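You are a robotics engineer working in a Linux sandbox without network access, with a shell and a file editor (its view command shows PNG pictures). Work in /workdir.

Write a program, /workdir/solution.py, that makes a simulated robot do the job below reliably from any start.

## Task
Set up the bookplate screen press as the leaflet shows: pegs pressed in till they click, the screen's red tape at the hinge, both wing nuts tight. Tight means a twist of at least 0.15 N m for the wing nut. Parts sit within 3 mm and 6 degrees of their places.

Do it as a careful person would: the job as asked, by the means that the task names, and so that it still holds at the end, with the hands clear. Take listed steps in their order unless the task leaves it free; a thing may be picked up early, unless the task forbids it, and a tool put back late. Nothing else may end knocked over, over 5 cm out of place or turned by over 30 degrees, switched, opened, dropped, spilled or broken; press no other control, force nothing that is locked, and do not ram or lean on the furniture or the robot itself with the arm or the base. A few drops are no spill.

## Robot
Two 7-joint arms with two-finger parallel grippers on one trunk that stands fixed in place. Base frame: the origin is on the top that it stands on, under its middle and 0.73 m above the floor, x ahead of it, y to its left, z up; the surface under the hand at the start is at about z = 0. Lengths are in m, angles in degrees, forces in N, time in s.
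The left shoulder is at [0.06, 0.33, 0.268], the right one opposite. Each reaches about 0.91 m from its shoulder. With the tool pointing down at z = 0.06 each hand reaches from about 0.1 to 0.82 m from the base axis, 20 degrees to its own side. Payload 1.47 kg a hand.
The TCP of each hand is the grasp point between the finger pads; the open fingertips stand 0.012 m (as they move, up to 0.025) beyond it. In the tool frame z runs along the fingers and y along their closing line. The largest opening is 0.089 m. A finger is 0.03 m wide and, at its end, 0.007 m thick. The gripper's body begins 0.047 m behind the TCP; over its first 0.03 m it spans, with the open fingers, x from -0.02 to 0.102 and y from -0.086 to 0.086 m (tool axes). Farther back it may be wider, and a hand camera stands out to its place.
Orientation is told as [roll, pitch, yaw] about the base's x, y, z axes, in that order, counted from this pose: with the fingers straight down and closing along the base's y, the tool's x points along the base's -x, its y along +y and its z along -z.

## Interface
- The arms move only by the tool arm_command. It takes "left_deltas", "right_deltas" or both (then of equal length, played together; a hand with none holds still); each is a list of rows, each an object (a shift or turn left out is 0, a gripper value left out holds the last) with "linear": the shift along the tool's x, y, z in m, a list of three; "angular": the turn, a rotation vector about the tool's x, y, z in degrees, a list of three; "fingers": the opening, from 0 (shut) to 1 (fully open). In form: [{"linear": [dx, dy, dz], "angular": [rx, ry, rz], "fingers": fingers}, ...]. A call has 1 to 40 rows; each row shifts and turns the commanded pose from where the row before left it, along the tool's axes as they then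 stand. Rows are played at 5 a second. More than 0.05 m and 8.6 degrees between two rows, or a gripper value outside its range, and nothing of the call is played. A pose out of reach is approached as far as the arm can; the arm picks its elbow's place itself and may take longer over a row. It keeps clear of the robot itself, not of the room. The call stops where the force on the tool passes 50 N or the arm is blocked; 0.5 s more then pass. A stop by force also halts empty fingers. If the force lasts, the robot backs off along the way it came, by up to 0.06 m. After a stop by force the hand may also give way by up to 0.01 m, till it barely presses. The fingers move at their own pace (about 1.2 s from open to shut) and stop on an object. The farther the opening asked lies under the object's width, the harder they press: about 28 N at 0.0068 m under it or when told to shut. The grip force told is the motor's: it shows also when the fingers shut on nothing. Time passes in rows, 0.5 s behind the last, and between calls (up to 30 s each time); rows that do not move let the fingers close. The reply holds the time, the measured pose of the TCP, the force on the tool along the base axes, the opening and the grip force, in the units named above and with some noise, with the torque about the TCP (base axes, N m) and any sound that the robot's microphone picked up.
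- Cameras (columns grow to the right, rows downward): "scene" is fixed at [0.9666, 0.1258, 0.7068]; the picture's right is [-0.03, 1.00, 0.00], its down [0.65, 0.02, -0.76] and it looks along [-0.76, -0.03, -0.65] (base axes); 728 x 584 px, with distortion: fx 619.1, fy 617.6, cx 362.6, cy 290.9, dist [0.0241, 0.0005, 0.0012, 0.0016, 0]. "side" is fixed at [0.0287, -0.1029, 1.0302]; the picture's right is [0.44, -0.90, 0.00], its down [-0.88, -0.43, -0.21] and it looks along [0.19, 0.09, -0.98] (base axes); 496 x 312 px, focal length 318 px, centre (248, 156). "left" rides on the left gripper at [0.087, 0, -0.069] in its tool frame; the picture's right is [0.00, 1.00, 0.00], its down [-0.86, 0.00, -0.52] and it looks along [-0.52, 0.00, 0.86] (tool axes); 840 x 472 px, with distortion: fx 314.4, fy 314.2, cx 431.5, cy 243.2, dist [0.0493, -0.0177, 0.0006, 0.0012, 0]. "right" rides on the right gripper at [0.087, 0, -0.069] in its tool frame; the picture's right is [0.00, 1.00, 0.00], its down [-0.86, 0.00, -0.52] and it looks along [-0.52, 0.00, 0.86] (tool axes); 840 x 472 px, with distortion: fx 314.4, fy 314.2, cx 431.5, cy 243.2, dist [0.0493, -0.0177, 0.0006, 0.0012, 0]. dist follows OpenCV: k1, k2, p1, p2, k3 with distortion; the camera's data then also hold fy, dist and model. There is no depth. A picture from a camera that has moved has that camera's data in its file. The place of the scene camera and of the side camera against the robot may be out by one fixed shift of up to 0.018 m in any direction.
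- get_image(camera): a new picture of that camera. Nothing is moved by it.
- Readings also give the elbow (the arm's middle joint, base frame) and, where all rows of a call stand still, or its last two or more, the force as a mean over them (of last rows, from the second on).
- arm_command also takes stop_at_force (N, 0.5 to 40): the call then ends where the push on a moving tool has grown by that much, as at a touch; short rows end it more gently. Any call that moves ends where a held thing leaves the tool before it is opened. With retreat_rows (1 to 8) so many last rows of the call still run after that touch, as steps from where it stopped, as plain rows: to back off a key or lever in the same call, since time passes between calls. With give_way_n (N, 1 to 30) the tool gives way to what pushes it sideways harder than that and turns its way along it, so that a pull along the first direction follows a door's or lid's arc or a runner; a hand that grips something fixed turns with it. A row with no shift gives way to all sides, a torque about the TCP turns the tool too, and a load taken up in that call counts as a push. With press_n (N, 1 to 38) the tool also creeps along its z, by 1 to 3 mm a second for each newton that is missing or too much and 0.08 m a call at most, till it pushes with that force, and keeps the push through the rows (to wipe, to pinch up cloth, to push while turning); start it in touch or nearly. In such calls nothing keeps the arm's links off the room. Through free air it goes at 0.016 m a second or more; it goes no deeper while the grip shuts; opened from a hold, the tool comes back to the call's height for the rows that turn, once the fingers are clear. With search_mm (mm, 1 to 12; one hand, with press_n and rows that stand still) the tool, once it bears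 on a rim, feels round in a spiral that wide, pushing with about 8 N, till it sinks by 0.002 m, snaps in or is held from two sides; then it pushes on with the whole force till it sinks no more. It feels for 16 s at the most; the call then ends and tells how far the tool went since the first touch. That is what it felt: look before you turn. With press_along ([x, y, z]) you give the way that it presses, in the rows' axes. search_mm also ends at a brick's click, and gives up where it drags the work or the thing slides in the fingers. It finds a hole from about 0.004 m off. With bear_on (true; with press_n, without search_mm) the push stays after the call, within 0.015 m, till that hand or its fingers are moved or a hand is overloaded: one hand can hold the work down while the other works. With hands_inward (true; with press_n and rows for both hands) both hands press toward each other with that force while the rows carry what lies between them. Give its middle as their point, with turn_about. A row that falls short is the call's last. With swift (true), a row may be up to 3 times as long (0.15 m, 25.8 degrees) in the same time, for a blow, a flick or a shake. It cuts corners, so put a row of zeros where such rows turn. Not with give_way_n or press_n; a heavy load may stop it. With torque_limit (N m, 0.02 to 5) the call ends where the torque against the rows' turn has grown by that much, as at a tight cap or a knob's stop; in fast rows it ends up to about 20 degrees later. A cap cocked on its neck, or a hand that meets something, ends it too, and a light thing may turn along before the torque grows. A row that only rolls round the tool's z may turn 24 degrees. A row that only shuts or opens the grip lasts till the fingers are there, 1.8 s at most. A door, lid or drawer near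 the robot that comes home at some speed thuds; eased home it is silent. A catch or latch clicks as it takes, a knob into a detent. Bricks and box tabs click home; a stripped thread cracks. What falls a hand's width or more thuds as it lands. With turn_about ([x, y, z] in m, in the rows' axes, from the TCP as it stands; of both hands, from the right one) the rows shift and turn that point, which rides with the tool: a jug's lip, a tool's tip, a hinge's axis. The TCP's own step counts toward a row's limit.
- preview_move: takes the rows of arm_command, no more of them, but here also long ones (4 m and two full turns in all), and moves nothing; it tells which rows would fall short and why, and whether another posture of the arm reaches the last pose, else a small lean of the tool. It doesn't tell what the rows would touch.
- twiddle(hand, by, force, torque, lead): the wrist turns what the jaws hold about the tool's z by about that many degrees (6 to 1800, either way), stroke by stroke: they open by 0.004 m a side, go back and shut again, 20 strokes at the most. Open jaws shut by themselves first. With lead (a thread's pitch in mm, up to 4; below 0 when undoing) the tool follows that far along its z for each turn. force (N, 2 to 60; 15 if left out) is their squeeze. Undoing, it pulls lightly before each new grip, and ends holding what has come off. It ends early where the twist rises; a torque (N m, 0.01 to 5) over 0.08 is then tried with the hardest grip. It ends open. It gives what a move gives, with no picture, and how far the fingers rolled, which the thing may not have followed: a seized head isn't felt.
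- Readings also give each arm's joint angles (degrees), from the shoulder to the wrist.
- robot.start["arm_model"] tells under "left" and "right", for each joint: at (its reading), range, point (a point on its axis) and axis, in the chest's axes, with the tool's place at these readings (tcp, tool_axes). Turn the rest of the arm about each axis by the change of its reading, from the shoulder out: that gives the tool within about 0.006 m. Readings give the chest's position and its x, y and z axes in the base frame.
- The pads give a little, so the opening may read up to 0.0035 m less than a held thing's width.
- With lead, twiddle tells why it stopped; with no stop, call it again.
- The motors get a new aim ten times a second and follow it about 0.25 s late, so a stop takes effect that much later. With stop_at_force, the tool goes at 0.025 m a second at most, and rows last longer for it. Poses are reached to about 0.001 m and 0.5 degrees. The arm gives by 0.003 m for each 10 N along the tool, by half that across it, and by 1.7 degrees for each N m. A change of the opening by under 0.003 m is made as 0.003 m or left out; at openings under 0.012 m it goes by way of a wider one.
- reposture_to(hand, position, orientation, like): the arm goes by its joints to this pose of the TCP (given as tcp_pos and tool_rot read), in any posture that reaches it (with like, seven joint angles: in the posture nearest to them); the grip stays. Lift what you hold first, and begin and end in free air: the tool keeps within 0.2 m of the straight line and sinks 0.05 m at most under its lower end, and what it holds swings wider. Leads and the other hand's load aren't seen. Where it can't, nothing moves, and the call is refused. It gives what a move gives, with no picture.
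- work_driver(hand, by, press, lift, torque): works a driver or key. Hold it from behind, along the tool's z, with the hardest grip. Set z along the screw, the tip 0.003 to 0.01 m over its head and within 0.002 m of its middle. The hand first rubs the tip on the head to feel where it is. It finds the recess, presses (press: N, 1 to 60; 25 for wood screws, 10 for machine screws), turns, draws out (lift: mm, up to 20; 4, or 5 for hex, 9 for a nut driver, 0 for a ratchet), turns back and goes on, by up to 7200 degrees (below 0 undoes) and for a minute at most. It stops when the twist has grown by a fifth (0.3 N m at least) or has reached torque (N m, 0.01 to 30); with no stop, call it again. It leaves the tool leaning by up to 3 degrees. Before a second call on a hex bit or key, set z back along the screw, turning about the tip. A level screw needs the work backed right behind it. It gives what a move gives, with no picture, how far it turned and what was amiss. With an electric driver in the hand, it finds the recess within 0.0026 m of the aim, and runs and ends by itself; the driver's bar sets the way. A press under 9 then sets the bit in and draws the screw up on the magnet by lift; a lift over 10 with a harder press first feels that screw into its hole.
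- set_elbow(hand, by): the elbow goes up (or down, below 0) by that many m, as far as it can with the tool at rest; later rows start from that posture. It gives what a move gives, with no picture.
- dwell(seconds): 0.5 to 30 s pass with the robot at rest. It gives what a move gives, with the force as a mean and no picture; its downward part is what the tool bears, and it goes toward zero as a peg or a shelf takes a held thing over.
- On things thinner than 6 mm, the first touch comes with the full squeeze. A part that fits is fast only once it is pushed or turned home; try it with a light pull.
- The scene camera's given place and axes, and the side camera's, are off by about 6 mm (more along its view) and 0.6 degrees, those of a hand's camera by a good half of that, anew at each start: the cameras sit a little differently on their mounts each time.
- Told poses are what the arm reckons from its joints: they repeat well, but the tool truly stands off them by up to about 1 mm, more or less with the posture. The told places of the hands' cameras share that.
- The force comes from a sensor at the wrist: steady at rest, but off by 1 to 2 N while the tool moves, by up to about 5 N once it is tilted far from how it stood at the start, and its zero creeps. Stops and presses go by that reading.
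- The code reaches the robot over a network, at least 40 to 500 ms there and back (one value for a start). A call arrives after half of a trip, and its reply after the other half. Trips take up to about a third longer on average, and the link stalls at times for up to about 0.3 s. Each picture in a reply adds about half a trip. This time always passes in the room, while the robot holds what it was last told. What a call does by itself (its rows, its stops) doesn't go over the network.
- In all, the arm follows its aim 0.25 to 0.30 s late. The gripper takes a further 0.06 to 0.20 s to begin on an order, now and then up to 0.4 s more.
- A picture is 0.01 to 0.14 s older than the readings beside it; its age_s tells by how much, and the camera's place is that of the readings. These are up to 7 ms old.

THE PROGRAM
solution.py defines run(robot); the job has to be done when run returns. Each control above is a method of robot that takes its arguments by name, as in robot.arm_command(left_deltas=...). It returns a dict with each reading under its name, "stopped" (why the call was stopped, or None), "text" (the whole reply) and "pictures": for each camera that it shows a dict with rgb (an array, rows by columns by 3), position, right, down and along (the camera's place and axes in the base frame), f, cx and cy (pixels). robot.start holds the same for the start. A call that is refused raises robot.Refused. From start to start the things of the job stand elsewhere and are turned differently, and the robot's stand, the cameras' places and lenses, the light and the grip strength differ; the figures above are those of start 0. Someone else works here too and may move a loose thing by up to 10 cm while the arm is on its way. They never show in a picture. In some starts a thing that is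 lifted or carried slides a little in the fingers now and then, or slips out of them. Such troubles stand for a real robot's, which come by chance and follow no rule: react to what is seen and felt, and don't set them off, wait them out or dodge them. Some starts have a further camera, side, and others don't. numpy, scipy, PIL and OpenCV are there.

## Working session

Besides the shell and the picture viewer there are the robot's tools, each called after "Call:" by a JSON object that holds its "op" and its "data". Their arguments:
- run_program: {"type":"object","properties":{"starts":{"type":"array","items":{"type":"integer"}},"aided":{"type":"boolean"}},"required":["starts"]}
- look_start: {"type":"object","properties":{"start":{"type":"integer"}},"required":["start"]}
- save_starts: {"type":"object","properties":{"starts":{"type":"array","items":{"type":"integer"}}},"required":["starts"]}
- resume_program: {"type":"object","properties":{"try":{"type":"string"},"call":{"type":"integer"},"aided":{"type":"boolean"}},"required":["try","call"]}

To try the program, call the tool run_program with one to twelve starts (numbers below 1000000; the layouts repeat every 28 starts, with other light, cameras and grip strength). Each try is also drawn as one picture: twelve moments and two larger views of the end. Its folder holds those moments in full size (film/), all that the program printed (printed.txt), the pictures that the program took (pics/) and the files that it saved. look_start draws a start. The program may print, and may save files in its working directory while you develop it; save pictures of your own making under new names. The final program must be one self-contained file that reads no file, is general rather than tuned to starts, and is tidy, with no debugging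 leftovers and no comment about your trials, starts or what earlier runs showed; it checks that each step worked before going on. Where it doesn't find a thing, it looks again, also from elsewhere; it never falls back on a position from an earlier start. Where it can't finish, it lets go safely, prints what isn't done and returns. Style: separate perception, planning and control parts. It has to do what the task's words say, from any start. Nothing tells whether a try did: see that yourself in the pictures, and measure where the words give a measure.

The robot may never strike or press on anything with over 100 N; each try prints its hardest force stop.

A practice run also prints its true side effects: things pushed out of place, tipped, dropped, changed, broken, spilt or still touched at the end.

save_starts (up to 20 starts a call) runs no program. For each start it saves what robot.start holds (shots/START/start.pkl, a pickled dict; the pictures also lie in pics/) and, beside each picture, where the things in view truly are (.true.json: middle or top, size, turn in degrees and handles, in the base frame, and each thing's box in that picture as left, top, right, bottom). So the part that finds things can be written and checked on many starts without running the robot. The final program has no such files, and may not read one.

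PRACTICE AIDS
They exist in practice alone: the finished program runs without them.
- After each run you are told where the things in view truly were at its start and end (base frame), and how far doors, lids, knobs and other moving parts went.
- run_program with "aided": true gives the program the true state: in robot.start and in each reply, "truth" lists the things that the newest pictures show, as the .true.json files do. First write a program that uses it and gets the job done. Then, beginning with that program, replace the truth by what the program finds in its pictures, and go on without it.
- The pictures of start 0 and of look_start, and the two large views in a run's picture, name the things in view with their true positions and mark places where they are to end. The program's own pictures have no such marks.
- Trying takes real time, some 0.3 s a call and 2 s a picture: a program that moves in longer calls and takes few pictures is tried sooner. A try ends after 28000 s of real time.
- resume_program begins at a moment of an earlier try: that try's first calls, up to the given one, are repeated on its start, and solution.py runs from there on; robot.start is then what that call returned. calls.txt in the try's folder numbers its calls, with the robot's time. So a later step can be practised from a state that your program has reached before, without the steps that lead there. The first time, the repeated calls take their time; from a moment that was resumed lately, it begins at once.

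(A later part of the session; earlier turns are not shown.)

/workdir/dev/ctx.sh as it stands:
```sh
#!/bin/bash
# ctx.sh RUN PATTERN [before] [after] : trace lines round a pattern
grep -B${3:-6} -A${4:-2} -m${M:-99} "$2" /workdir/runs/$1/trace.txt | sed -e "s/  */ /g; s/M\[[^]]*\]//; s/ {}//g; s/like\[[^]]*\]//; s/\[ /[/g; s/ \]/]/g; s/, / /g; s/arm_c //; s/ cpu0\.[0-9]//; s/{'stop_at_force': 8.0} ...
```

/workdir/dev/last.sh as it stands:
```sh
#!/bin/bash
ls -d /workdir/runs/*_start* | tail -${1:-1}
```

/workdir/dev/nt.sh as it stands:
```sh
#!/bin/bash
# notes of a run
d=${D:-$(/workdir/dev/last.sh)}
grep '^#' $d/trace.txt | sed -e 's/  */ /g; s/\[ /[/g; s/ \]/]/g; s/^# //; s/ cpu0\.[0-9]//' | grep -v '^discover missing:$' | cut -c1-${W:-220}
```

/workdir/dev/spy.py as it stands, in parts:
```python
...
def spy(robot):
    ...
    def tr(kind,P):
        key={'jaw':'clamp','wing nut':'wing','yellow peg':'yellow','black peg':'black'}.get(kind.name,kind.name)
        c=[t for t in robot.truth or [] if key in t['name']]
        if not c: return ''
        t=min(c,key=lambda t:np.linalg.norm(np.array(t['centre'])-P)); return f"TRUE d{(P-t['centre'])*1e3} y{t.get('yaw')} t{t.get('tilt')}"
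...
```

```bash
cd /workdir && grep -B16 -m1 "PRINT.*passed its" runs/035_start210/trace.txt | head -13 | sed 's/q\[[^]]*\]//; s/  */ /g; s/, / /g; s/arm_c //' | cut -c1-150; f(){ D=runs/035_start$1 W=140 dev/nt.sh | awk "/$2/,/$3/" | grep -v "^route\|^measure_board\|^discover missing\|^STATE" | sed 's/yellow peg/YP/g; s/ cpu[0-9.]*//; s/(np.//' | head -${4:-40}; }; echo 212; f 212 "STEP 14" "STEP 15" 12; f 212 "STEP 2" "STEP 3" 12; echo 202;  f 202 "STEP 9" "STEP 10" 14; grep "STATE 10d" runs/035_start223/trace.txt;  M=2 W=330 dev/ctx.sh 035_start223 "PRINT.*reach its" 2 0 | sed 's/left hand out of reach approached as far as the arm can//'
```

```text
926 1280.3 r 8 {} p[424.4 235.4 95.9] r[0.1 -0.1 -32.7] F[0.2 -0.8 -0.1] M[0.13 0.03 0.0] w46.1/0.0 {}
927 1281.8 r 1 {} p[424.5 235.3 96. ] r[0.1 -0.1 -32.8] F[0.3 -0.8 1.2] M[0.11 0.04 0.01] w14.0/27.7 {}
928 1284.7 r 10 {'torque_limit': 0.27999999999999997} p[424.1 235.5 96.2] r[-0.2 0.1 146.9] F[0.5 0.8 3.1] M[0.07 0.04 0.01] w13.6/27.8 {}
929 1285.7 r 1 {} p[424.1 235.5 96.2] r[-0.2 0.1 146.8] F[0.0 -1.3 2.8] M[0.15 0.02 -0.01] w13.6/27.7 {}
930 1286.6 r 1 {} p[424.1 235.5 96.3] r[-0.3 0.1 146.8] F[0.2 -1.1 2.6] M[0.18 0.04 -0.01] w13.6/27.6 {}
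931 1288.1 r 1 {} p[424.4 235.3 95.6] r[-0.1 0.0 147.1] F[0.3 -0.6 0.1] M[0.1 0.04 -0.01] w45.6/0.0 {}
932 1290.5 r 8 {} p[424.4 234.8 96.1] r[-0.1 -0.1 -32.5] F[0.3 -0.8 0.0] M[0.12 0.03 0.0] w45.6/0.0 {}
933 1292.4 r 1 {} p[424.5 235.4 96.3] r[0.0 -0.1 -32.7] F[1.2 0.8 1.4] M[0.12 0.02 0.01] w13.6/28.1 {}
934 1295.1 r 10 {'torque_limit': 0.27999999999999997} p[424.8 235.3 96.5] r[0.1 0.1 147.4] F[1.1 -0.3 2.2] M[0.05 0.08 0.15] w13.2/28.0 {}
935 1296.6 r 1 {} p[424. 235. 95.] r[0.2 0.1 147.3] F[0.3 -0.7 0.1] M[0.12 0.03 -0.01] w45.6/0.0 {}
936 1299.1 r 8 {} p[424.5 235.3 95. ] r[-0.2 0.2 -32.7] F[0.4 -0.4 0.0] M[0.07 0.06 0.0] w45.6/0.1 {}
937 1300.8 r 1 {} p[424.1 235.4 96. ] r[-0.2 0.1 -32.7] F[0.8 0.3 2.8] M[0.03 0.05 0.01] w13.2/27.9 {}
938 1301.7 r 1 {} p[424.3 234.9 96.5] r[-0.2 0.1 -32.7] F[0.6 -0.2 0.9] M[0.1 0.03 0.02] w13.2/27.8 {'stopped': 's are from after the stop); the comma
212
STEP 14 squeegee
PICK squeegee [139.4 103. 26.1] right cost0.2 slant1 open30
remeasure squeegee True [-1. 1. -0.2][0. 3.7 0.3] sc1.13>1.19 TRUE d[-0.7 -0.9 -0.2] y128.0 t0
fit_load squeegee v1 (False,) [0.1 0.1 -0.7][0.5 -0.9 0.3] TRUE d[-1.2 -0.6 -1.4] y90.0 t3
lower limit5.0 above10.7 off[0.2 0.1] F[-0.7 -0.9 5.3] click0
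lower limit12.0 above8.7 off[-1.7 -0.1] F[-2.5 0.6 12.1] click0
fit_load squeegee v1 False_,) [0. 0.1 -1.5][-0.2 -0.6 -0.1] TRUE d[-1.6 0.2 -1.8] y90.0 t4
lower limit5.0 above8.1 off[0.3 0.1] F[-1.9 -1.5 5.4] click0
lower limit12.0 above4.0 off[-3.3 -0.7] F[-0.5 0.7 12.9] click0
lower limit5.0 above4.7 off[-0.3 -0.3] F[-1.6 -1.4 6.3] click0
lower limit12.0 above4.2 off[-1.2 -0.9] F[0.2 0.1 12.5] click0
lower limit5.0 above3.9 off[-1.3 0.3] F[-0.4 0.1 7.3] click0
STEP 2 YP 2
PICK YP [311.9 -107.8 15.5] left cost0.0 slant0 open28
remeasure YP True [0.5 0.4 0.2][0.1 -0.2 -0.2] sc1.22>1.22 TRUE d[0.4 0.6 -0.3] y-104.0 t0
INJECT YP [372.2 105.1 70.9]
PRINT The YP slipped out of the fingers over its place.
inspect YP True [0.9 -0. 8.2][0.2 0.3 0.2] TRUE d[1. -0.4 -1.1] y-100.0 t1
inspect YP False [0.9 -0. 8.2][0.2 0.3 0.2] TRUE d[0.7 -0.2 -1.1] y-100.0 t1
inspect YP False [0.9 -0. 8.2][0.2 0.3 0.2] TRUE d[0.7 -0.2 -1.1] y-100.0 t1
inspect YP True [0.6 0. 7.9][-0. 0.3 -0.1] TRUE d[0.7 -0.2 -1.4] y-100.0 t1
PRINT YP 2: the YP did not show clearly
inspect YP True [-1.2 -0.1 6.][0.3 -0.5 0.] TRUE d[-1.2 -0.5 -3.3] y-100.0 t1
lower limit40.0 above-4.9 off[-0.4 -0.7] F[2.6 3.8 14.3] click1
202
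STEP 9 jaw 2
forget jaw [275. 106.9 13.4]
PRINT jaw 2: no hand can bring the jaw from where it lies to its place
discover jaw[279. 115. 5.]1.35 missing:
PICK jaw [278.9 115.3 5.1] left cost0.4 slant36 open38
remeasure jaw True [0.9 0.2 2.4][-1.5 4.7 0.7] sc1.35>1.35 TRUE d[0.6 1.6 -0.1] y-63.0 t16
fit_load jaw v1 (False,) [-0.3 0.3 0.2][-0.2 -0.7 0.1] TRUE d[0.6 1. 0.2] y-91.0 t6
lower limit5.0 above5.1 off[-0.1 0.3] F[-0.2 1.2 6.2] click0
lower limit12.0 above3.9 off[-0.1 1.7] F[0.3 -0.8 12.4] click0
fit_load jaw v1 False_,) [-0.5 0.3 0.2][-0.1 -1.8 0.1] TRUE d[-0. 1.1 -0.3] y-91.0 t7
lower limit5.0 above4.9 off[-0.4 0.6] F[-0.6 0.1 6.1] click0
lower limit12.0 above3.4 off[-1.1 0.8] F[0.5 0.1 13.4] click0
lower limit5.0 above3.8 off[0.7 0.5] F[-0.1 0.6 5.7] click0
lower limit12.0 above3.6 off[0.4 0.7] F[1. -0.5 12.5] click0
# STATE 10d call 743
285 479.4 repos l 0 p[95. -66.2 130.2] r[-0.1 -30.1 120.4] F[-0.8 0.2 1.2] w22.7/0.0 q[77 16 2 113 9 80 16]
287 481.5 l 8 p[95.8 -66.1 104.4] r[0.0 -30.0 120.5] F[-0.5 0.3 1.0] w22.7/0.1 q[77 18 3 115 9 76 16] {'': '4: the arm would meet the other arm; short by 0.005 m and 0.0 degrees)'}
# PRINT black peg 2: the left hand did not reach its goal
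--
# route 2 [11.6 15.] [83. 9. -0. 133. 7. 53. 18.]
290 488.8 l 8 p[106.8 -85.5 143.7] r[0.1 -30.0 120.5] F[-0.4 0.0 0.8] w22.7/0.0 q[58 20 22 107 3 83 20] {'': '1: the arm would meet the other arm; short by 0.013 m and 2.0 degrees)'}
# PRINT black peg 2: the left hand did not reach its goal
```

```bash
cd /workdir && wc -l src/*.py && cat src/24_bench.py
```

```text
   227 src/00_head.py
    81 src/10_shapes.py
   175 src/12_parts.py
   232 src/20_perception.py
   198 src/22_fit.py
   387 src/24_bench.py
   255 src/30_planning.py
   333 src/32_choice.py
   320 src/40_control.py
   477 src/50_job.py
     9 src/90_run.py
  2694 total


BOARD_CLARITY = 0.25


def locate_leaflet(views, board):
    """The leaflet's pose, from the border of its pale face against the table."""
    def contrast(poses, inner, outer):
        total = np.zeros(len(poses))
        points = np.array([transform(pose @ LEAFLET_LEAN, np.r_[inner, outer]) for pose in poses])
        for view in views:
            pale, free = (view.sample(mask, points).reshape(len(poses), 2, -1)
                          for mask in (view.paints["steel"], view.free))
            total += ((pale[:, 0] - pale[:, 1]) * free.min(1)).sum(1)
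        return poses[total.argmax()]

    def lower_edge(z):
        return box([0], range(-120, 121, 10), [z])

    def side_edges(y):
        return box([0], (-y, y), range(5, 120, 6))

    half = LEAFLET_HALF_WIDTH / MM
    pose = contrast([board @ at(x) @ turn("z", yaw) for x in range(40, 110) for yaw in range(-5, 6)],
                    lower_edge(3), lower_edge(-2))
    return contrast([pose @ at(y=y) for y in range(-130, 131)],
                    side_edges(half - 3), side_edges(half + 3))


@dataclass(eq=False)
class Thing:
    """A thing, where it was last seen, how clearly, in which views and on what level.

    A part on the press has a seat and is fast once it needs no more pressing or turning; its pose
    is in the board's frame. The visits count how often a camera was sent to make sure of it.
    """
    kind: Kind
    pose: np.ndarray
    score: float = 0.0
    views: list = ()
    floor: float = 0.0
    seat: np.ndarray = None
    fast: bool = False
    visits: int = 0

    @property
    def height(self):
        """How far it stands above its seat."""
        return self.pose[2, 3] - self.seat[2, 3]

    @property
    def middle(self):
        return transform(self.pose, self.kind.shape.middle)

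    @property
    def sure(self):
        """Whether it showed too clearly to be something else."""
        return self.score > self.kind.clarity + 0.37

    @property
    def roll(self):
        """How far a wing nut on its side has rolled toward one wing."""
        lying = self.kind is NUT and slant(self.pose) > 60
        return float(np.degrees(np.arctan(self.pose[2, 0] / self.pose[2, 1]))) if lying else 0.0

    @property
    def level_pose(self):
        return self.pose @ turn("z", -self.roll)

    @property
    def blocks(self):
        return self.kind.shape.blocks(self.pose)

    def overlaps(self, other):
        """Whether two things take the same room, so that one of them must be a mistake."""
        sizes = self.kind.shape.radius, other.kind.shape.radius
        alike = bool(self.kind.seats) == bool(other.kind.seats)
        return alike and max(sizes) < 2.5 * min(sizes) and (
            np.linalg.norm((self.middle - other.middle)[:2]) < 0.6 * max(sizes))


def fit_resting(kind, sight, views, span, others, floor=0.0, keep=4):
    """The best fit of a thing that rests or leans on a line of sight, given by two points."""
    guesses = []
    for rest in kind.rests:
        middle = transform(shift(z=floor) @ rest, kind.shape.middle)
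        place = sight[0] + (sight[1] - sight[0]) * (middle - sight[0])[2] / (sight[1] - sight[0])[2]
        period = kind.period if slant(rest) < 1 else 360
        guesses += [shift(*place) @ turn("z", yaw) @ shift(*-middle) @ shift(z=floor) @ rest
                    for yaw in range(0, max(1, period - 9), 10)]
    middles = np.array([transform(pose, kind.shape.middle) for pose in guesses])
    depths = np.min([block.distance(middles) for block in others], axis=0)
    guesses = [pose for pose, depth in zip(guesses, depths) if depth > min(0, depths.max() - MM)]
    fitter = Fitter(kind.shape, guesses[0], views, others, span)
    fit = fitter.search(guesses, kind.spreads, keep=keep)
    leaning = fitter.refine(fit.pose, (5, 5, 5, 10, 10, 10), reach=4 + kind.shape.radius / (15 * MM))
    return max(fit, replace(leaning, edge=leaning.edge - 0.12), key=lambda fit: fit.score)


def fit_closely(thing, sight, views, others):
    """The best fit near a known thing, with each of its rests tried by itself."""
    kind = thing.kind
    return max((fit_resting(replace(kind, rests=[rest]), sight, views,
                            0.4 * kind.shape.radius + 4 * MM, others, thing.floor, keep=2)
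                for rest in kind.rests), key=lambda fit: fit.score)


def fit_load(views, load, height_known=False):
    """Where a held part is in the tool frame now; it may have slid or swung between the pads.

    The hand's own camera does not tell a shift along the line of sight, so the part is taken to
    have slid downward unless its height is known from a touch.
    """
    tool = views[0].tool
    pose, axes = tool @ load.pose, turn("z", heading(tool, 1) - 90)[:3, :3]
    spreads = (2, 1, 0.2, 0.5, 3, 0.5) if height_known else (0.5, 1, 2, 0.5, 3, 0.5)
    fitter = Fitter(load.kind.shape, pose, [view.carried_to(tool) for view in views])
    fit = fitter.refine(pose, np.minimum(spreads, (2, 1, 2, 0.5, 0.7, 0.5)), axes)
    grip = rigid(axes, transform(tool, (0, 0, finger_reach(load.width) - 5 * MM)))
    slides = (np.outer(np.arange(-6, 7, 1.5), axes[:, 0]) if height_known
              else np.outer(np.arange(-10.5, 4, 1.5), UP))
    guesses = [shift(*slide * MM) @ grip @ turn("y", swing) @ invert(grip) @ pose
               for slide in slides for swing in range(-30, 31, 6)]

    def belief(fit):
        return fit.score - min(0.2, 0.015 * gap(fit.pose, pose)[1])

    slid = fitter.refine(max(map(fitter.judge, guesses), key=belief).pose, spreads, axes)
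    return invert(tool) @ (slid if belief(slid) > belief(fit) + 0.05 else fit).pose


def fit_offered(views, kind, pose):
    """Where a part is that one hand holds out, from views of both hands."""
    fitter = Fitter(kind.shape, pose, views, span=6 * MM)
    fit = fitter.refine(pose, (1, 1, 1, 2, 2, 2), reach=4)
    found = fitter.search([pose], (3, 3, 3, 5, 5, 5), views[-1].pose[:3, :3])
    return (found if found.score > fit.score + 0.08 else fit).pose


class Bench:
    """What is known of the press, of the things round it and of the room.

    Till the board is found, the leaflet and the wall cover all the places where they may stand.
    """
    SEARCH_ORDER = [SCREEN, PLATEN, JAW, YELLOW_PEG, BLACK_PEG, RACK, JAW_REST, SPACER, NUT,
                    SQUEEGEE]
    BROAD = BOARD, PLATEN.shape, SCREEN.shape, RACK.shape, JAW_REST.shape

    def __init__(self, free_to_y):
        self.board, self.loose, self.fitted, self.fallen = None, [], [], set()
        self.leaflet = leaflet_blocks(shift(0.46), 0.5)
        self.walls = [Block.around(shift(0.37, free_to_y), box((0, 600), (-400, 0), (0, 900)))]

    def set_board(self, board):
        """Lays out the room round the board, which stands at the same place in it at first."""
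        self.board, self.table = board, board
        self.leaflet = leaflet_blocks(board @ at(55), 0.29)
        self.walls = [Block.around(board, box((-40, 600), (-1000, -600), (0, 900))),
                      Block.around(board, box((270, 600), (-900, 900), (0, 900)))]
        grid = transform(board, level_grid((-0.15, 0, 0), 0.6, 25 * MM)).reshape(-1, 3)
        self.grid = grid[self.inset(grid) > 0]
        self.seen = np.zeros(len(self.grid))

    def inset(self, points):
        """How far some points lie inside the table's edge."""
        local = transform(invert(self.table), points)[:, :2]
        return np.minimum(local - TABLE_TOP.min(0)[:2], TABLE_TOP.max(0)[:2] - local).min(1)

    def fitted_blocks(self, but=None):
        return [block for part in self.fitted if part is not but
                for block in part.kind.shape.blocks(self.board @ part.pose)]

    def press_blocks(self, but=None):
        return [] if self.board is None else BOARD.blocks(self.board) + self.fitted_blocks(but)

    def loose_blocks(self, but=None):
        return [block for thing in self.loose if thing is not but for block in thing.blocks]

    def blocks(self, but=None):
        """Everything that stands on the table."""
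        return MAST + self.leaflet + self.press_blocks(but) + self.loose_blocks(but)

    def bodies(self, broad):
        """Shapes and poses of the known things on which another may come to lie, or of the rest."""
        bodies = [(BOARD, self.board), *((thing.kind.shape, thing.pose) for thing in self.loose),
                  *((part.kind.shape, self.board @ part.pose) for part in self.fitted)]
        return [(shape, pose) for shape, pose in bodies if (shape in self.BROAD) == broad]

    def body_blocks(self, broad):
        return [block for shape, pose in self.bodies(broad) for block in shape.blocks(pose)]

    def floors(self, points):
        """The height at which a small thing would lie over each of some points."""
        return np.max([block.top(points) for block in self.body_blocks(True)], axis=0)

    @property
    def spots(self):
        """Where a small thing would be over each point of the grid."""
        return self.grid + np.outer(self.floors(self.grid) + 8 * MM, UP)

    def known(self, kind):
        return [thing for thing in self.loose if thing.kind is kind]

    def part_in(self, seat):
        return next((part for part in self.fitted if part.seat is seat), None)

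    def missing(self, kind):
        """How many things of a kind are neither on the press nor surely known to lie somewhere."""
        counted = self.fitted + [thing for thing in self.loose if thing.sure]
        return max(0, max(1, len(kind.seats)) - sum(thing.kind is kind for thing in counted))

    def doubt(self, place):
        """Marks the surroundings of a place as wanting a new look."""
        away = np.linalg.norm((self.grid - place)[:, :2], axis=1)
        self.seen = np.where(away < 0.16, np.minimum(self.seen, 6 * (away - 0.16)), self.seen)

    def lose(self, kind, place):
        """Notes that a thing fell near a place; it may now lie on top of others."""
        self.fallen.add(kind)
        self.doubt(place)

    def next_to_see(self, reachable):
        """The middle of the patch that most wants a look; it then counts as tried."""
        spots = self.spots
        bare = np.min([block.distance(spots) for block in self.blocks() + self.walls], 0) > 0
        want = np.exp(-2 * self.seen) * bare * reachable(self.grid)
        near = np.linalg.norm(self.grid[:, None, :2] - self.grid[:, :2], axis=2) < 0.08
        best = ((near @ want) * np.sqrt(want)).argmax()
        self.seen += 0.3 * near[best]
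        return spots[best]

    def measure_board(self, views, blocks=()):
        """The board's pose as the arm that took some close views reckons it there, or None."""
        fitter = Fitter(BOARD, self.board, views, [*self.fitted_blocks(), *self.loose_blocks(),
                                                   *blocks], span=25 * MM)
        spreads = (2, 2, 0.7, 0.15, 0.15, 0.7)
        fit = max((fitter.refine(self.board, spreads, reach=reach) for reach in (3, 8)),
                  key=lambda fit: fit.edge)
        if fit.edge < BOARD_CLARITY + 0.15:
            moved = fitter.search([shift(*step) @ self.board @ turn("z", yaw) for yaw in (-6, 0, 6)
                                   for step in level_grid(np.zeros(3), 0.1, 0.05).reshape(-1, 3)],
                                  (5, 5, 0.7, 0.15, 0.15, 3))
            fit = max(fit, replace(moved, edge=moved.edge - 0.2), key=lambda fit: fit.edge)
        if fit.edge < BOARD_CLARITY:
            return None
        self.board = shift(*fit.pose[:2, 3]) @ turn("z", heading(fit.pose))
        return fit.pose

    def inspect(self, part, view):
        """Measures a part that was set into its seat; tells whether it is there."""
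        kind, seat, board = part.kind, part.seat, self.measure_board([view])
        if board is None:
            return False
        fitter = Fitter(kind.shape, board @ seat, [view], self.blocks(but=part))
        turns = range(0, 180, 10) if kind is NUT else [0]
        guesses = [board @ seat @ shift(z=height) @ turn("z", yaw)
                   for height in np.arange(0, kind.play + MM, 1.5 * MM) for yaw in turns]
        best = sorted(map(fitter.judge, guesses), key=lambda fit: -fit.score)[:3]
        fit = max((fitter.refine(guess.pose, (0.5, 0.5, 1.5, 1, 1, 3), reach=2.5) for guess in best),
                  key=lambda fit: fit.score)
        off = invert(board @ seat) @ fit.pose
        if (fit.edge < kind.clarity or not fit.convinces(kind, expected=True)
                or np.linalg.norm(off[:2, 3]) > 2.8 * MM):
            return False
        part.pose = seat @ off
        if part.fast:
            part.pose = shift(z=-part.height) @ part.pose
        return True

    def remeasure(self, thing, view):
        """Measures a thing anew in a close view; tells whether it is still there."""
        kind, others = thing.kind, self.blocks(but=thing)
        single = Fitter(kind.shape, thing.pose, [view], others)
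        sight, views = (view.eye, thing.middle), [view, *thing.views]
        known = Fitter(kind.shape, thing.pose, views, others).refine(thing.pose, kind.spreads)
        found = fit_closely(thing, sight, views, others)
        joint = found if found.score > known.score + 0.04 else known
        fit = single.refine(joint.pose, np.minimum(kind.spreads, (2, 2, 0.5, 2, 2, 4)))
        alone = fit_closely(thing, sight, [view], others) if thing.views else found
        if alone.score > fit.score + 0.15:
            fit, views = alone, [view]
        if not fit.convinces(kind, expected=True):
            self.forget(thing)
            return False
        agrees = np.linalg.norm(transform(fit.pose, kind.shape.middle) - thing.middle) < 4 * MM
        thing.pose, thing.views = fit.pose, views[:2]
        thing.score = max(fit.merit, agrees * thing.score)
        return True

    def forget(self, thing):
        self.loose.remove(thing)
        self.doubt(thing.middle)

    def review(self, view):
        """Checks the things that a view should show; then looks for missing ones."""
        for thing in list(self.loose):
            kind, distance = thing.kind, np.linalg.norm(view.eye - thing.middle)
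            if view.shows(thing.middle[None])[0] and distance < 0.4:
                fitter = Fitter(kind.shape, thing.pose, [view], self.blocks(but=thing))
                fit = fitter.refine(thing.pose, kind.spreads, reach=5)
                if fit.share > 0.7 and fit.clarity < 0.75 * kind.clarity:
                    self.forget(thing)
                elif fit.share > 0.7 and distance < 0.26 and not thing.sure:
                    self.remeasure(thing, view)
        self.discover([view])

    def discover(self, views):
        """Looks in some views for all the things that are missing."""
        for atop, by_colour, kind in itertools.product((False, True), (True, False),
                                                       self.SEARCH_ORDER):
            if self.missing(kind) and (kind in self.fallen or not atop):
                self._discover(kind, views, [seed for view in views
                                             for seed in self._seeds(kind, view, by_colour, atop)])
            unsure = [thing for thing in self.known(kind) if not thing.sure]
            for thing in sorted(unsure, key=lambda thing: -thing.score)[2 * self.missing(kind):]:
                self.loose.remove(thing)
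        for view in views:
            closeness = np.minimum(1, (0.27 / np.linalg.norm(self.grid - view.eye, axis=1)) ** 2)
            self.seen += closeness * view.shows(self.spots, self.blocks() + view.robot)

    def _discover(self, kind, views, seeds):
        radius, blocks, found = kind.shape.radius, self.blocks(), []
        for _, misfit, place, floor, view in sorted(seeds, key=lambda seed: seed[0])[:12]:
            if all(np.linalg.norm((thing.middle - place)[:2]) > radius or thing.score < 1
                   for thing in found):
                witnesses = sorted((v for v in views if v is not view and v.shows(place[None])[0]),
                                   key=lambda v: np.linalg.norm(v.eye - place))[:1]
                fit = fit_resting(kind, (view.eye, place), [view] + witnesses,
                                  (0.4 + misfit) * radius + 2 * MM, blocks, floor)
                thing = Thing(kind, fit.pose, fit.merit, [view] + witnesses, floor)
                if (fit.convinces(kind) and fit.merit > kind.clarity + 0.05
                        and self.inset([thing.middle]) > 6 * MM
                        and all(block.distance(thing.middle) > 6 * MM for block in view.robot)):
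                    found.append(thing)
        for thing in sorted(found, key=lambda thing: -thing.score):
            rivals = [other for other in self.loose if other.overlaps(thing)]
            if self.missing(kind) and all(other.score < thing.score for other in rivals):
                self.loose = [other for other in self.loose if other not in rivals] + [thing]

    def _unexplained(self, kind, view, by_colour, atop):
        """The mask of a kind's colour, or of all edges, where no known thing explains them.

        It covers either the open table or the tops of the broad things.
        """
        def cover(blocks, grow):
            return view.cover([block.corners for block in blocks], grow)

        mask = view.paints[kind.paint] if by_colour else np.linalg.norm(view.edges, axis=2) > 0.5
        mask = (np.uint8(mask) & np.uint8(view.free) & view.cover([transform(self.table, TABLE_TOP)])
                & (1 - cover(MAST + self.leaflet + view.robot + self.body_blocks(False), 3)))
        if not atop:
            stands = [thing for thing in self.loose if by_colour and kind.seats
                      and not thing.kind.seats]
            return mask & (1 - cover(self.press_blocks() + [
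                block for thing in self.loose if thing not in stands for block in thing.blocks], 3))
        for shape, pose in () if by_colour else self.bodies(True):
            mask &= 1 - Sketch(view, shape, pose).strokes()
        return mask & cover(self.body_blocks(True), 3 + int(kind.shape.radius / MM))

    def _seeds(self, kind, view, by_colour, atop):
        """The unexplained patches of about the right size: rank, misfit, place and floor of each."""
        mask = cv2.morphologyEx(self._unexplained(kind, view, by_colour, atop), cv2.MORPH_CLOSE,
                                disc(3))
        radius = kind.shape.radius
        height = transform(kind.rests[-1 if atop else 0], kind.shape.middle)[2]
        for contour in cv2.findContours(mask, cv2.RETR_LIST, cv2.CHAIN_APPROX_SIMPLE)[0]:
            if len(contour) > 3:
                rim = np.float32(view.ground(contour.astype(float), height)[:, :2])
                middle, sides, _ = cv2.minAreaRect(rim)
                size = np.hypot(*sides) / (2 * radius)
                if 0.4 < size < 1.9 + 0.4 * atop and min(sides) > 0.15 * radius:
                    place = np.r_[middle, height]
                    floor = self._floor_along(view.eye, place, radius) if atop else 0.0
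                    nearer = floor / (view.eye[2] - height)
                    place, misfit = place + nearer * (view.eye - place), abs(size * (1 - nearer) - 1)
                    if (distance := np.linalg.norm(view.eye - place)) < 0.62:
                        yield distance + 0.2 * misfit, misfit, place, floor, view

    def _floor_along(self, eye, place, radius):
        """The level on which a thing lies that is seen from an eye as if at a place on the table."""
        levels = np.arange(60, -1, -2) * MM
        middles = place + np.outer(levels / (eye - place)[2], eye - place)
        footprint = level_grid(np.zeros(3), 0.4 * radius, 0.4 * radius).reshape(-1, 1, 3)
        floors = self.floors((middles + footprint).reshape(-1, 3)).reshape(len(footprint), -1)
        floors = np.median(floors, axis=0)
        first = np.argmax(floors > levels - MM)
        return min(floors[first], levels[first] + 2 * MM)
```

```bash
cd /workdir && cat src/50_job.py
```

```text
# ======================================================================================
# The job
# ======================================================================================

class Scout:
    """Moves the cameras about to find the press and its parts."""

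    def __init__(self, rig):
        self.rig, self.bench, self.looks = rig, rig.bench, 0

    def survey(self):
        """Maps the table, and takes some closer looks if parts are still missing then."""
        if not self.bench.loose:
            self._map_table()
        for _ in range(6):
            if any(self.bench.missing(kind) for kind in STEPS):
                self._look_further()

    def _map_table(self):
        """Finds the board, calibrates both cameras on it and looks over the whole table."""
        rig, bench = self.rig, self.bench
        for hand in sorted(rig.hands.values(), key=lambda hand: hand.sign * hand.pose[1, 3]):
            rig.park(hand)
        views = self._find_board()
        for hand in reversed(rig.hands.values()):
            end = 0.5 + hand.sign * bench.board[1, 3]
            for y in np.linspace(0.1, end, int(np.ceil((end - 0.1) / 0.21)) + 1)[1:]:
                views.append(self._overview(hand, 0.28, y))
            self._calibrate(hand)
        for view in views:
            view.remount(view.camera.mount)
        bench.leaflet = leaflet_blocks(locate_leaflet(views, bench.board))
        bench.discover(views)

    def _overview(self, hand, x, y):
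        self.rig.travel(hand, sight_pose((x, hand.sign * y, 0), 0.35, hand.sign * 90, 0))
        return self.rig.look(hand)

    def _find_board(self):
        views = []
        for x, y in ((0.3, 0.1), (0.33, 0.0), (0.27, 0.2)):
            views += [self._overview(hand, x, y) for hand in self.rig.hands.values()]
            for view in views[-2:]:
                if (board := spot_board(view)) is not None:
                    self.bench.set_board(board)
                    return views
        raise Trouble("the press board was not found")

    def _calibrate(self, hand):
        middle = transform(self.bench.board, RINGS.mean(0))
        away = middle - hand.kinematics.base
        bearing = np.degrees(np.arctan2(away[1], away[0]))
        for distance in (0.23, 0.2):
            views = [self.rig.view_of(middle, distance, bearing + hand.sign * yaw, lean, [hand])
                     for yaw, lean in ((310, 10), (240, 35), (180, 0), (120, 35), (50, 0))]
            board = calibrate(hand.camera, list(filter(None, views)), self.bench.board)
            if board is not None:
                self.bench.board = board
                return
        raise Trouble(f"the {hand.side} camera could not be calibrated on the board's rings")

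    def _look_further(self):
        """Takes a close look at an unsure thing, or else where the table has been seen least."""
        def reachable(points):
            return np.min([np.linalg.norm(points - hand.kinematics.base, axis=1)
                           for hand in self.rig.hands.values()], axis=0) < 0.78

        self.looks += 1
        unsure = [thing for thing in self.bench.loose if not thing.sure and thing.visits < 2]
        if unsure and self.looks % 3:
            thing = max(unsure, key=lambda thing: thing.score - thing.visits)
            thing.visits += 1
            target, distance = thing.middle, 0.19
        else:
            target, distance = self.bench.next_to_see(reachable), 0.24
        if view := self.rig.view_of(target, distance, 137.5 * self.looks, 15):
            self.bench.review(view)

    def find(self, kind, looks):
        """Looks round till all things of a kind are surely known; tells whether they are."""
        for _ in range(looks):
            if self.bench.missing(kind):
                self._look_further()
        return not self.bench.missing(kind)


class Handler:
    """Picks things up, passes them on and lays them down."""

    def __init__(self, rig):
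        self.rig, self.bench = rig, rig.bench

    def pick_up(self, thing, plan):
        """Grasps a thing; returns the hand, or None if a close look calls for another plan."""
        rig, hand = self.rig, self.rig.hands[plan.side]
        rig.shunned.append(plan.tool)
        rig.travel(hand, backed(plan.tool, STAND_OFF), plan.joints)
        rig.shunned.pop()
        hand.grip(plan.opening)
        view = rig.look(hand)
        present = self.bench.remeasure(thing, view)
        self.bench.review(view)
        choices = all_round(thing.kind, [plan.grasp])
        plan = present and rig.planner(hand, thing).pick(thing, choices, near=plan.tool)
        if not plan or thing not in self.bench.loose:
            return None
        hand.grip(plan.opening)
        rig.shunned.append(plan.tool)
        if abs(thing.roll) > 5:     # the lower wing's tip lies right on the table
            plan.tool = raised(plan.tool, -1 * MM)
        self._grasp(hand, thing, plan)
        rig.shunned.pop()
        self.bench.loose.remove(thing)
        first, second = way_out(hand.aim)
        hand.move(first, step=5 * MM)
        if plan.draws_back:
            hand.move(second)
        hand.check_load()
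        return hand

    @staticmethod
    def _grasp(hand, thing, plan):
        hand.take(plan.tool, plan.grasp, thing.kind.name)
        off = difference(plan.tool, hand.pose)[0] * (1, 0, 1)
        hand.load = Load(thing.kind, invert(plan.tool @ shift(*off)) @ thing.pose, hand.opening,
                         thing.pose)

    def hand_over(self, giver, seat):
        """Passes what a hand holds to the other, in a grasp that can seat it; returns that hand."""
        rig, taker, load = self.rig, self.rig.other(giver), giver.load
        plans = plan_handover(rig.planner(giver), rig.planner(taker), load, seat)
        if not plans:
            raise Trouble(f"the hands cannot meet to pass the {load.kind.name}")
        give, take = plans
        on_part = invert(give.tool @ load.pose) @ take.tool
        rig.travel(giver, give.tool, give.joints)
        views = [rig.measure_load(giver)]
        pose = offered = giver.pose @ load.pose
        rig.move(taker, backed(pose @ on_part, 2 * STAND_OFF), take.joints)
        taker.grip(take.opening)
        for distance in (2 * STAND_OFF, STAND_OFF, 15 * MM):
            if len(views) > 1 and taker.advance(backed(pose @ on_part, distance)):
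                raise Trouble("the hands touched each other")
            views.append(rig.look(taker))
            pose = fit_offered(views, load.kind, offered)
        self._grasp(taker, Thing(load.kind, pose), replace(take, tool=pose @ on_part))
        giver.load, taker.load.rest = None, seat
        giver.grip(give.opening)
        giver.move(backed(giver.aim, 20 * MM), step=5 * MM)
        giver.follow([backed(giver.aim, 2 * STAND_OFF - 20 * MM)])
        taker.rest()
        taker.check_load()
        return taker

    def lay_down(self, hand):
        """Lays what a hand holds on a new, free place, if possible the same way up as before."""
        rig, load, planner = self.rig, hand.load, self.rig.planner(hand)
        places = free_places(rig.planners(), self.bench, load.kind, load.rest[:3, 3])
        plan = (planner.set_down(load, load.rest, *places)
                or planner.set_down(load, DOWN @ load.pose, *places))
        if not plan:
            raise Trouble(f"there is no place to lay the {load.kind.name} down")
        rig.travel(hand, way_out(plan.tool)[-1], plan.joints)
        hand.rest()
        hand.advance(raised(plan.tool, LIFT))
        hand.check_load()
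        hand.lower(plan.tool, 2.0)
        thing = Thing(load.kind, hand.pose @ load.pose)
        self.bench.loose.append(thing)
        hand.let_go(plan.opening)
        view = rig.look(hand)
        self.bench.remeasure(thing, view)
        self.bench.review(view)

    def set_aside(self, thing):
        """Lays a thing so that it is easy to get at; tells whether it can be picked up at all."""
        plan = plan_shift(self.rig.planners(thing), thing)
        if plan and (hand := self.pick_up(thing, plan)):
            hand.load.rest = rigid((righting(thing) @ thing.pose)[:3, :3], thing.middle)
            self.lay_down(hand)
        return bool(plan)

    def clear(self, hand):
        """Backs a hand off after some trouble, and lays down what it still holds."""
        if hand.load:
            hand.rest()
            if hand.has_lost_load:
                self.bench.lose(hand.load.kind, hand.pose[:3, 3])
                hand.load = None
        if hand.load:
            if hand.pose[2, 3] < 0.16 and hand.advance(raised(hand.aim, 35 * MM)):
                hand.advance(backed(hand.aim, STAND_OFF))
            self.lay_down(hand)
        elif hand.pose[2, 3] < 0.2:
            hand.advance(backed(hand.aim, STAND_OFF))

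    def release(self, hand):
        """Lowers what a hand holds onto whatever is under it and lets go."""
        if hand.load:
            self.bench.lose(hand.load.kind, hand.pose[:3, 3])
            hand.advance(raised(hand.aim, -hand.aim[2, 3]))
            hand.let_go(hand.opening + 10 * MM)


class Setter:
    """Sets parts into their seats on the press and makes them fast."""
    PEG_PUSH = 40.0
    TORQUE = 0.35

    def __init__(self, rig):
        self.rig, self.bench = rig, rig.bench

    def place(self, hand, seat):
        """Brings what a hand holds into a seat and lets go; a peg is pressed home on the way."""
        kind = hand.load.kind
        try:
            plan = self._insert(hand, seat)
        except Trouble:
            if not hand.has_lost_load or gap(hand.pose, self.bench.board @ seat)[0] > 0.14:
                raise
            print(f"The {kind.name} slipped out of the fingers over its place.")
            return self._check_fallen(hand, seat)
        if kind in PEGS and not hand.clicked:
            hand.lower(plan.tool, self.PEG_PUSH)
        part = Thing(kind, invert(self.bench.board) @ plan.tool @ hand.load.pose, seat=seat,
                     fast=hand.clicked if kind in PEGS else kind is not NUT)
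        self.bench.fitted.append(part)
        hand.let_go(plan.opening)
        self._confirm(part, hand)

    def _check_fallen(self, hand, seat):
        """Checks whether a part that slipped out over its seat has fallen into it."""
        kind, hand.load = hand.load.kind, None
        part = Thing(kind, seat, seat=seat, fast=not kind.play)
        hand.advance(raised(hand.aim, 25 * MM))
        hand.grip(MAX_OPENING / 2)
        self.bench.fitted.append(part)
        self._confirm(part, hand)

    def _insert(self, hand, seat):
        """Feels for the seat with what a hand holds; returns the plan with the tool's last goal."""
        load, kind = hand.load, hand.load.kind
        plan, board = self._hover(hand, seat)
        height = kind.rims[0]
        for radius in (1.1 * MM, 1.7 * MM, 2.4 * MM):
            for offset in probe_offsets(radius):
                goal = nearest(seating_tools(load, board @ seat), hand.aim)
                aim = shift(*turn("z", heading(goal, 1) - 90)[:2, :2] @ offset) @ goal
                hand.move(raised(aim, height + 2.5 * MM))
                hand.settle()
                hand.rest()
                hand.check_load()
                height = hand.lower(aim, 5.0)
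                if kind.play + 1.5 * MM < height < kind.rims[0] - 0.5 * MM and not hand.clicked:
                    height = hand.lower(aim, 12.0)
                if height < kind.play + 2.8 * MM or hand.clicked:
                    return replace(plan, tool=aim)
                hand.move(raised(aim, height + 2.5 * MM))
                if not offset.any():
                    excess = height - kind.rims[0]
                    if excess > 1 * MM:
                        load.pose = invert(goal) @ raised(goal @ load.pose, -excess)
                        height -= excess
                    board = self._measure(hand, height_known=excess > -0.5 * MM)
        raise Trouble(f"the {kind.name} did not go into its place")

    def _hover(self, hand, seat):
        """Holds a part over its seat; returns the plan and the board's pose as seen from there."""
        load = hand.load
        for _ in range(3):
            plan = self.rig.planner(hand).put(load, self.bench.board @ seat)
            if not plan:
                raise Trouble(f"the {load.kind.name} cannot be seated as it is held")
            self.rig.travel(hand, raised(plan.tool, load.kind.rims[0] + HOVER), plan.joints)
            board = self._measure(hand)
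            goal = nearest(seating_tools(load, board @ seat), plan.tool)
            if close(goal, plan.tool, 5 * MM, 5):
                return plan, board
        raise Trouble(f"the {load.kind.name} does not keep still in the fingers")

    def _measure(self, hand, height_known=False):
        """Measures the held part and the board; returns the board's pose."""
        view = self.rig.measure_load(hand, height_known)
        board = self.bench.measure_board([view], hand.load_blocks())
        return self.bench.board if board is None else board

    def _confirm(self, part, hand):
        """Checks in a picture that a part is in its seat; if need be, from several sides."""
        view = self.rig.look(hand)
        for yaw in (0, 120, 240, None):
            if view and self.bench.inspect(part, view):
                return
            if yaw is not None:
                middle = transform(self.bench.board, part.middle)
                view = self.rig.view_of(middle, 0.17 + part.kind.shape.radius, yaw, 25)
        self.bench.fitted.remove(part)
        self.bench.lose(part.kind, middle)
        raise Trouble(f"the {part.kind.name} is not in its place")

    def _come_over(self, part, plan):
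        """Brings a hand near a part in its seat and measures both it and the board from there."""
        hand = self.rig.hands[plan.side]
        self.rig.travel(hand, backed(plan.tool, STAND_OFF), plan.joints)
        hand.grip(plan.opening)
        if not self.bench.inspect(part, self.rig.look(hand)):
            self._confirm(part, hand)
            self.rig.shunned.append(plan.tool)
            raise Trouble(f"the {part.kind.name} did not show clearly")
        return hand

    def press_home(self, peg):
        """Takes a new hold of a peg that stands in its hole and presses it till it clicks."""
        rig = self.rig
        proud = Thing(peg.kind, raised(self.bench.board @ peg.seat, peg.kind.play))
        plan = cheapest_of(planner.pick(proud, all_round(peg.kind, peg.kind.puts))
                           for planner in rig.planners(peg))
        if not plan:
            raise Trouble("no hand can get at the peg")
        hand = self._come_over(peg, plan)
        tool = raised(self.bench.board @ peg.seat, peg.kind.play) @ invert(proud.pose) @ plan.tool
        hand.take(tool, plan.grasp, peg.kind.name)
        hand.relax()
        hand.lower(raised(tool, -peg.kind.play), self.PEG_PUSH)
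        peg.fast = hand.clicked
        hand.let_go(plan.opening)
        if not peg.fast:
            raise Trouble("the peg did not click")

    def tighten(self, nut):
        """Runs a wing nut down its stud by half turns till it takes the torque."""
        rig, bench = self.rig, self.bench
        plan = rig.handiest([planner.screw(bench.board @ nut.seat) for planner in rig.planners(nut)])
        if not plan:
            raise Trouble("no hand can turn the wing nut")

        def hold():
            """The tool pose that holds the nut as it stands now."""
            angle = (heading(plan.tool) - heading(bench.board @ nut.pose) + 90) % 180 - 90
            axis = transform(bench.board, nut.seat[:3, 3])
            return shift(*axis[:2] - plan.tool[:2, 3], nut.height) @ plan.tool @ turn("z", angle)

        hand = self._come_over(nut, replace(plan, tool=hold()))
        hand.move(raised(hold(), STAND_OFF))
        hand.take(hold(), NUT_GRIP, NUT.name)
        try:
            tight = self._run_down(hand, plan.tool)
        finally:
            hand.let_go(WING_ROOM)
        self._confirm(nut, hand)
        nut.fast = tight and nut.height < 3 * MM
        if not nut.fast:
            raise Trouble(f"the wing nut is not tight, {nut.height / MM:.1f} mm above its seat")

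    def _run_down(self, hand, middle):
        """Turns a held nut by strokes about a middle pose; tells whether it took the torque."""
        def rest_of_stroke():
            return 90 - difference(middle, hand.aim)[1][2]

        for stroke in range(20):
            hand.relax(3.0 if stroke < 2 else 1.0)
            if (hand.roll(rest_of_stroke(), THREAD_LEAD, 0.8 * self.TORQUE)
                    and hand.wrench(rest_of_stroke() + 10, self.TORQUE)):
                return True
            hand.regrip(-180, WING_ROOM)
        return False


class Job:
    """Sets the parts on the press one after the other."""
    ATTEMPTS = 12

    def __init__(self, robot):
        self.rig = Rig(robot)
        self.bench, self.scout = self.rig.bench, Scout(self.rig)
        self.handler, self.setter = Handler(self.rig), Setter(self.rig)
        self.troubles, self.looked_under = (Trouble, robot.Refused), False

    def steps(self):
        """Each step's name with the action that does it."""
        yield "finding the press and its parts", self.scout.survey
        for kind in STEPS:
            for number, seat in enumerate(kind.seats, 1):
                name = f"{kind.name} {number}" if len(kind.seats) > 1 else kind.name
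                yield name, partial(self.install, kind, seat)

    def attempt(self, name, action):
        """Tries a step till it works; tells whether it did."""
        for _ in range(self.ATTEMPTS):
            try:
                action()
                return True
            except self.troubles as trouble:
                print(f"{name}: {trouble}")
                self.recover()
        return False

    def install(self, kind, seat):
        if not self.bench.part_in(seat):
            if kind is SCREEN:
                self.make_room(kind, self.bench.board @ seat)
            self.setter.place(self.fetch(kind, self.bench.board @ seat), seat)
        part = self.bench.part_in(seat)
        if not part.fast:
            (self.setter.tighten if kind is NUT else self.setter.press_home)(part)

    def fetch(self, kind, seat):
        """Gets a thing of a kind into a grasp that can seat it; returns the hand."""
        for hand in self.rig.hands.values():
            if hand.load:
                self.handler.clear(hand)
        for _ in range(8):
            self.search(kind)
            plans = [(plan_fetch(self.rig.planners(thing), thing, seat), thing)
                     for thing in self.bench.known(kind)]
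            plans = [(plan, thing) for plan, thing in plans if plan]
            if not plans:
                self.make_way(kind, seat)
                continue
            plan, thing = min(plans, key=lambda entry: (not entry[1].sure, -entry[1].floor,
                                                        entry[0].cost))
            if hand := self.handler.pick_up(thing, plan):
                return self.handler.hand_over(hand, seat) if plan.passed_on else hand
        raise Trouble(f"no {kind.name} could be picked up")

    def search(self, kind):
        """Looks for the missing things of a kind; they may lie under a fallen squeegee."""
        if not self.scout.find(kind, 6):
            for thing in self.bench.known(SQUEEGEE):
                if slant(thing.pose) > 45 and not self.looked_under:
                    self.looked_under = True
                    self.bench.doubt(thing.middle)
                    self.handler.set_aside(thing)
            if not self.scout.find(kind, 16) and not self.bench.known(kind):
                raise Trouble(f"no {kind.name} was found")

    def make_room(self, kind, seat):
        """Moves the things at which no hand could get once a part is in a seat."""
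        def shut_in(thing):
            return not plan_shift(self.rig.planners(thing, kind.shape.blocks(seat)), thing)

        later = STEPS[STEPS.index(kind) + 1:]
        for _ in range(4):
            things = [thing for thing in self.bench.loose if thing.kind in later and thing.sure]
            if not any(map(self.handler.set_aside, filter(shut_in, things))):
                break

    def make_way(self, kind, seat):
        """Moves a thing that cannot be fetched from where it lies, or else what is in the way."""
        wanted = self.bench.known(kind)
        seatable = any(planner.put(nominal_load(kind, grasp), seat)
                       for planner in self.rig.planners() for grasp in kind.puts)
        places = np.array([thing.middle for thing in wanted] if seatable else [seat[:3, 3]])
        neighbours = {thing: min(block.distance(places).min() for block in thing.blocks)
                      for thing in self.bench.loose if thing.kind.seats}
        for thing in sorted(neighbours, key=neighbours.get):
            if neighbours[thing] < 0.1 and self.handler.set_aside(thing):
                return
        for thing in wanted:
            self.bench.forget(thing)
        raise Trouble(f"no hand can bring the {kind.name} from where it lies to its place")

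    def recover(self):
        """Brings both hands clear and empty, so that a step can begin anew."""
        for hand in sorted(self.rig.hands.values(), key=lambda hand: bool(hand.load)):
            for remedy in (self.handler.clear,) * 3 + (self.handler.release,):
                try:
                    remedy(hand)
                    break
                except self.troubles as trouble:
                    print(f"clearing the {hand.side} hand: {trouble}")

    def finish(self):
        """Parks both hands."""
        for hand in self.rig.hands.values():
            self.attempt(f"parking the {hand.side} hand", partial(self.rig.park, hand))
```

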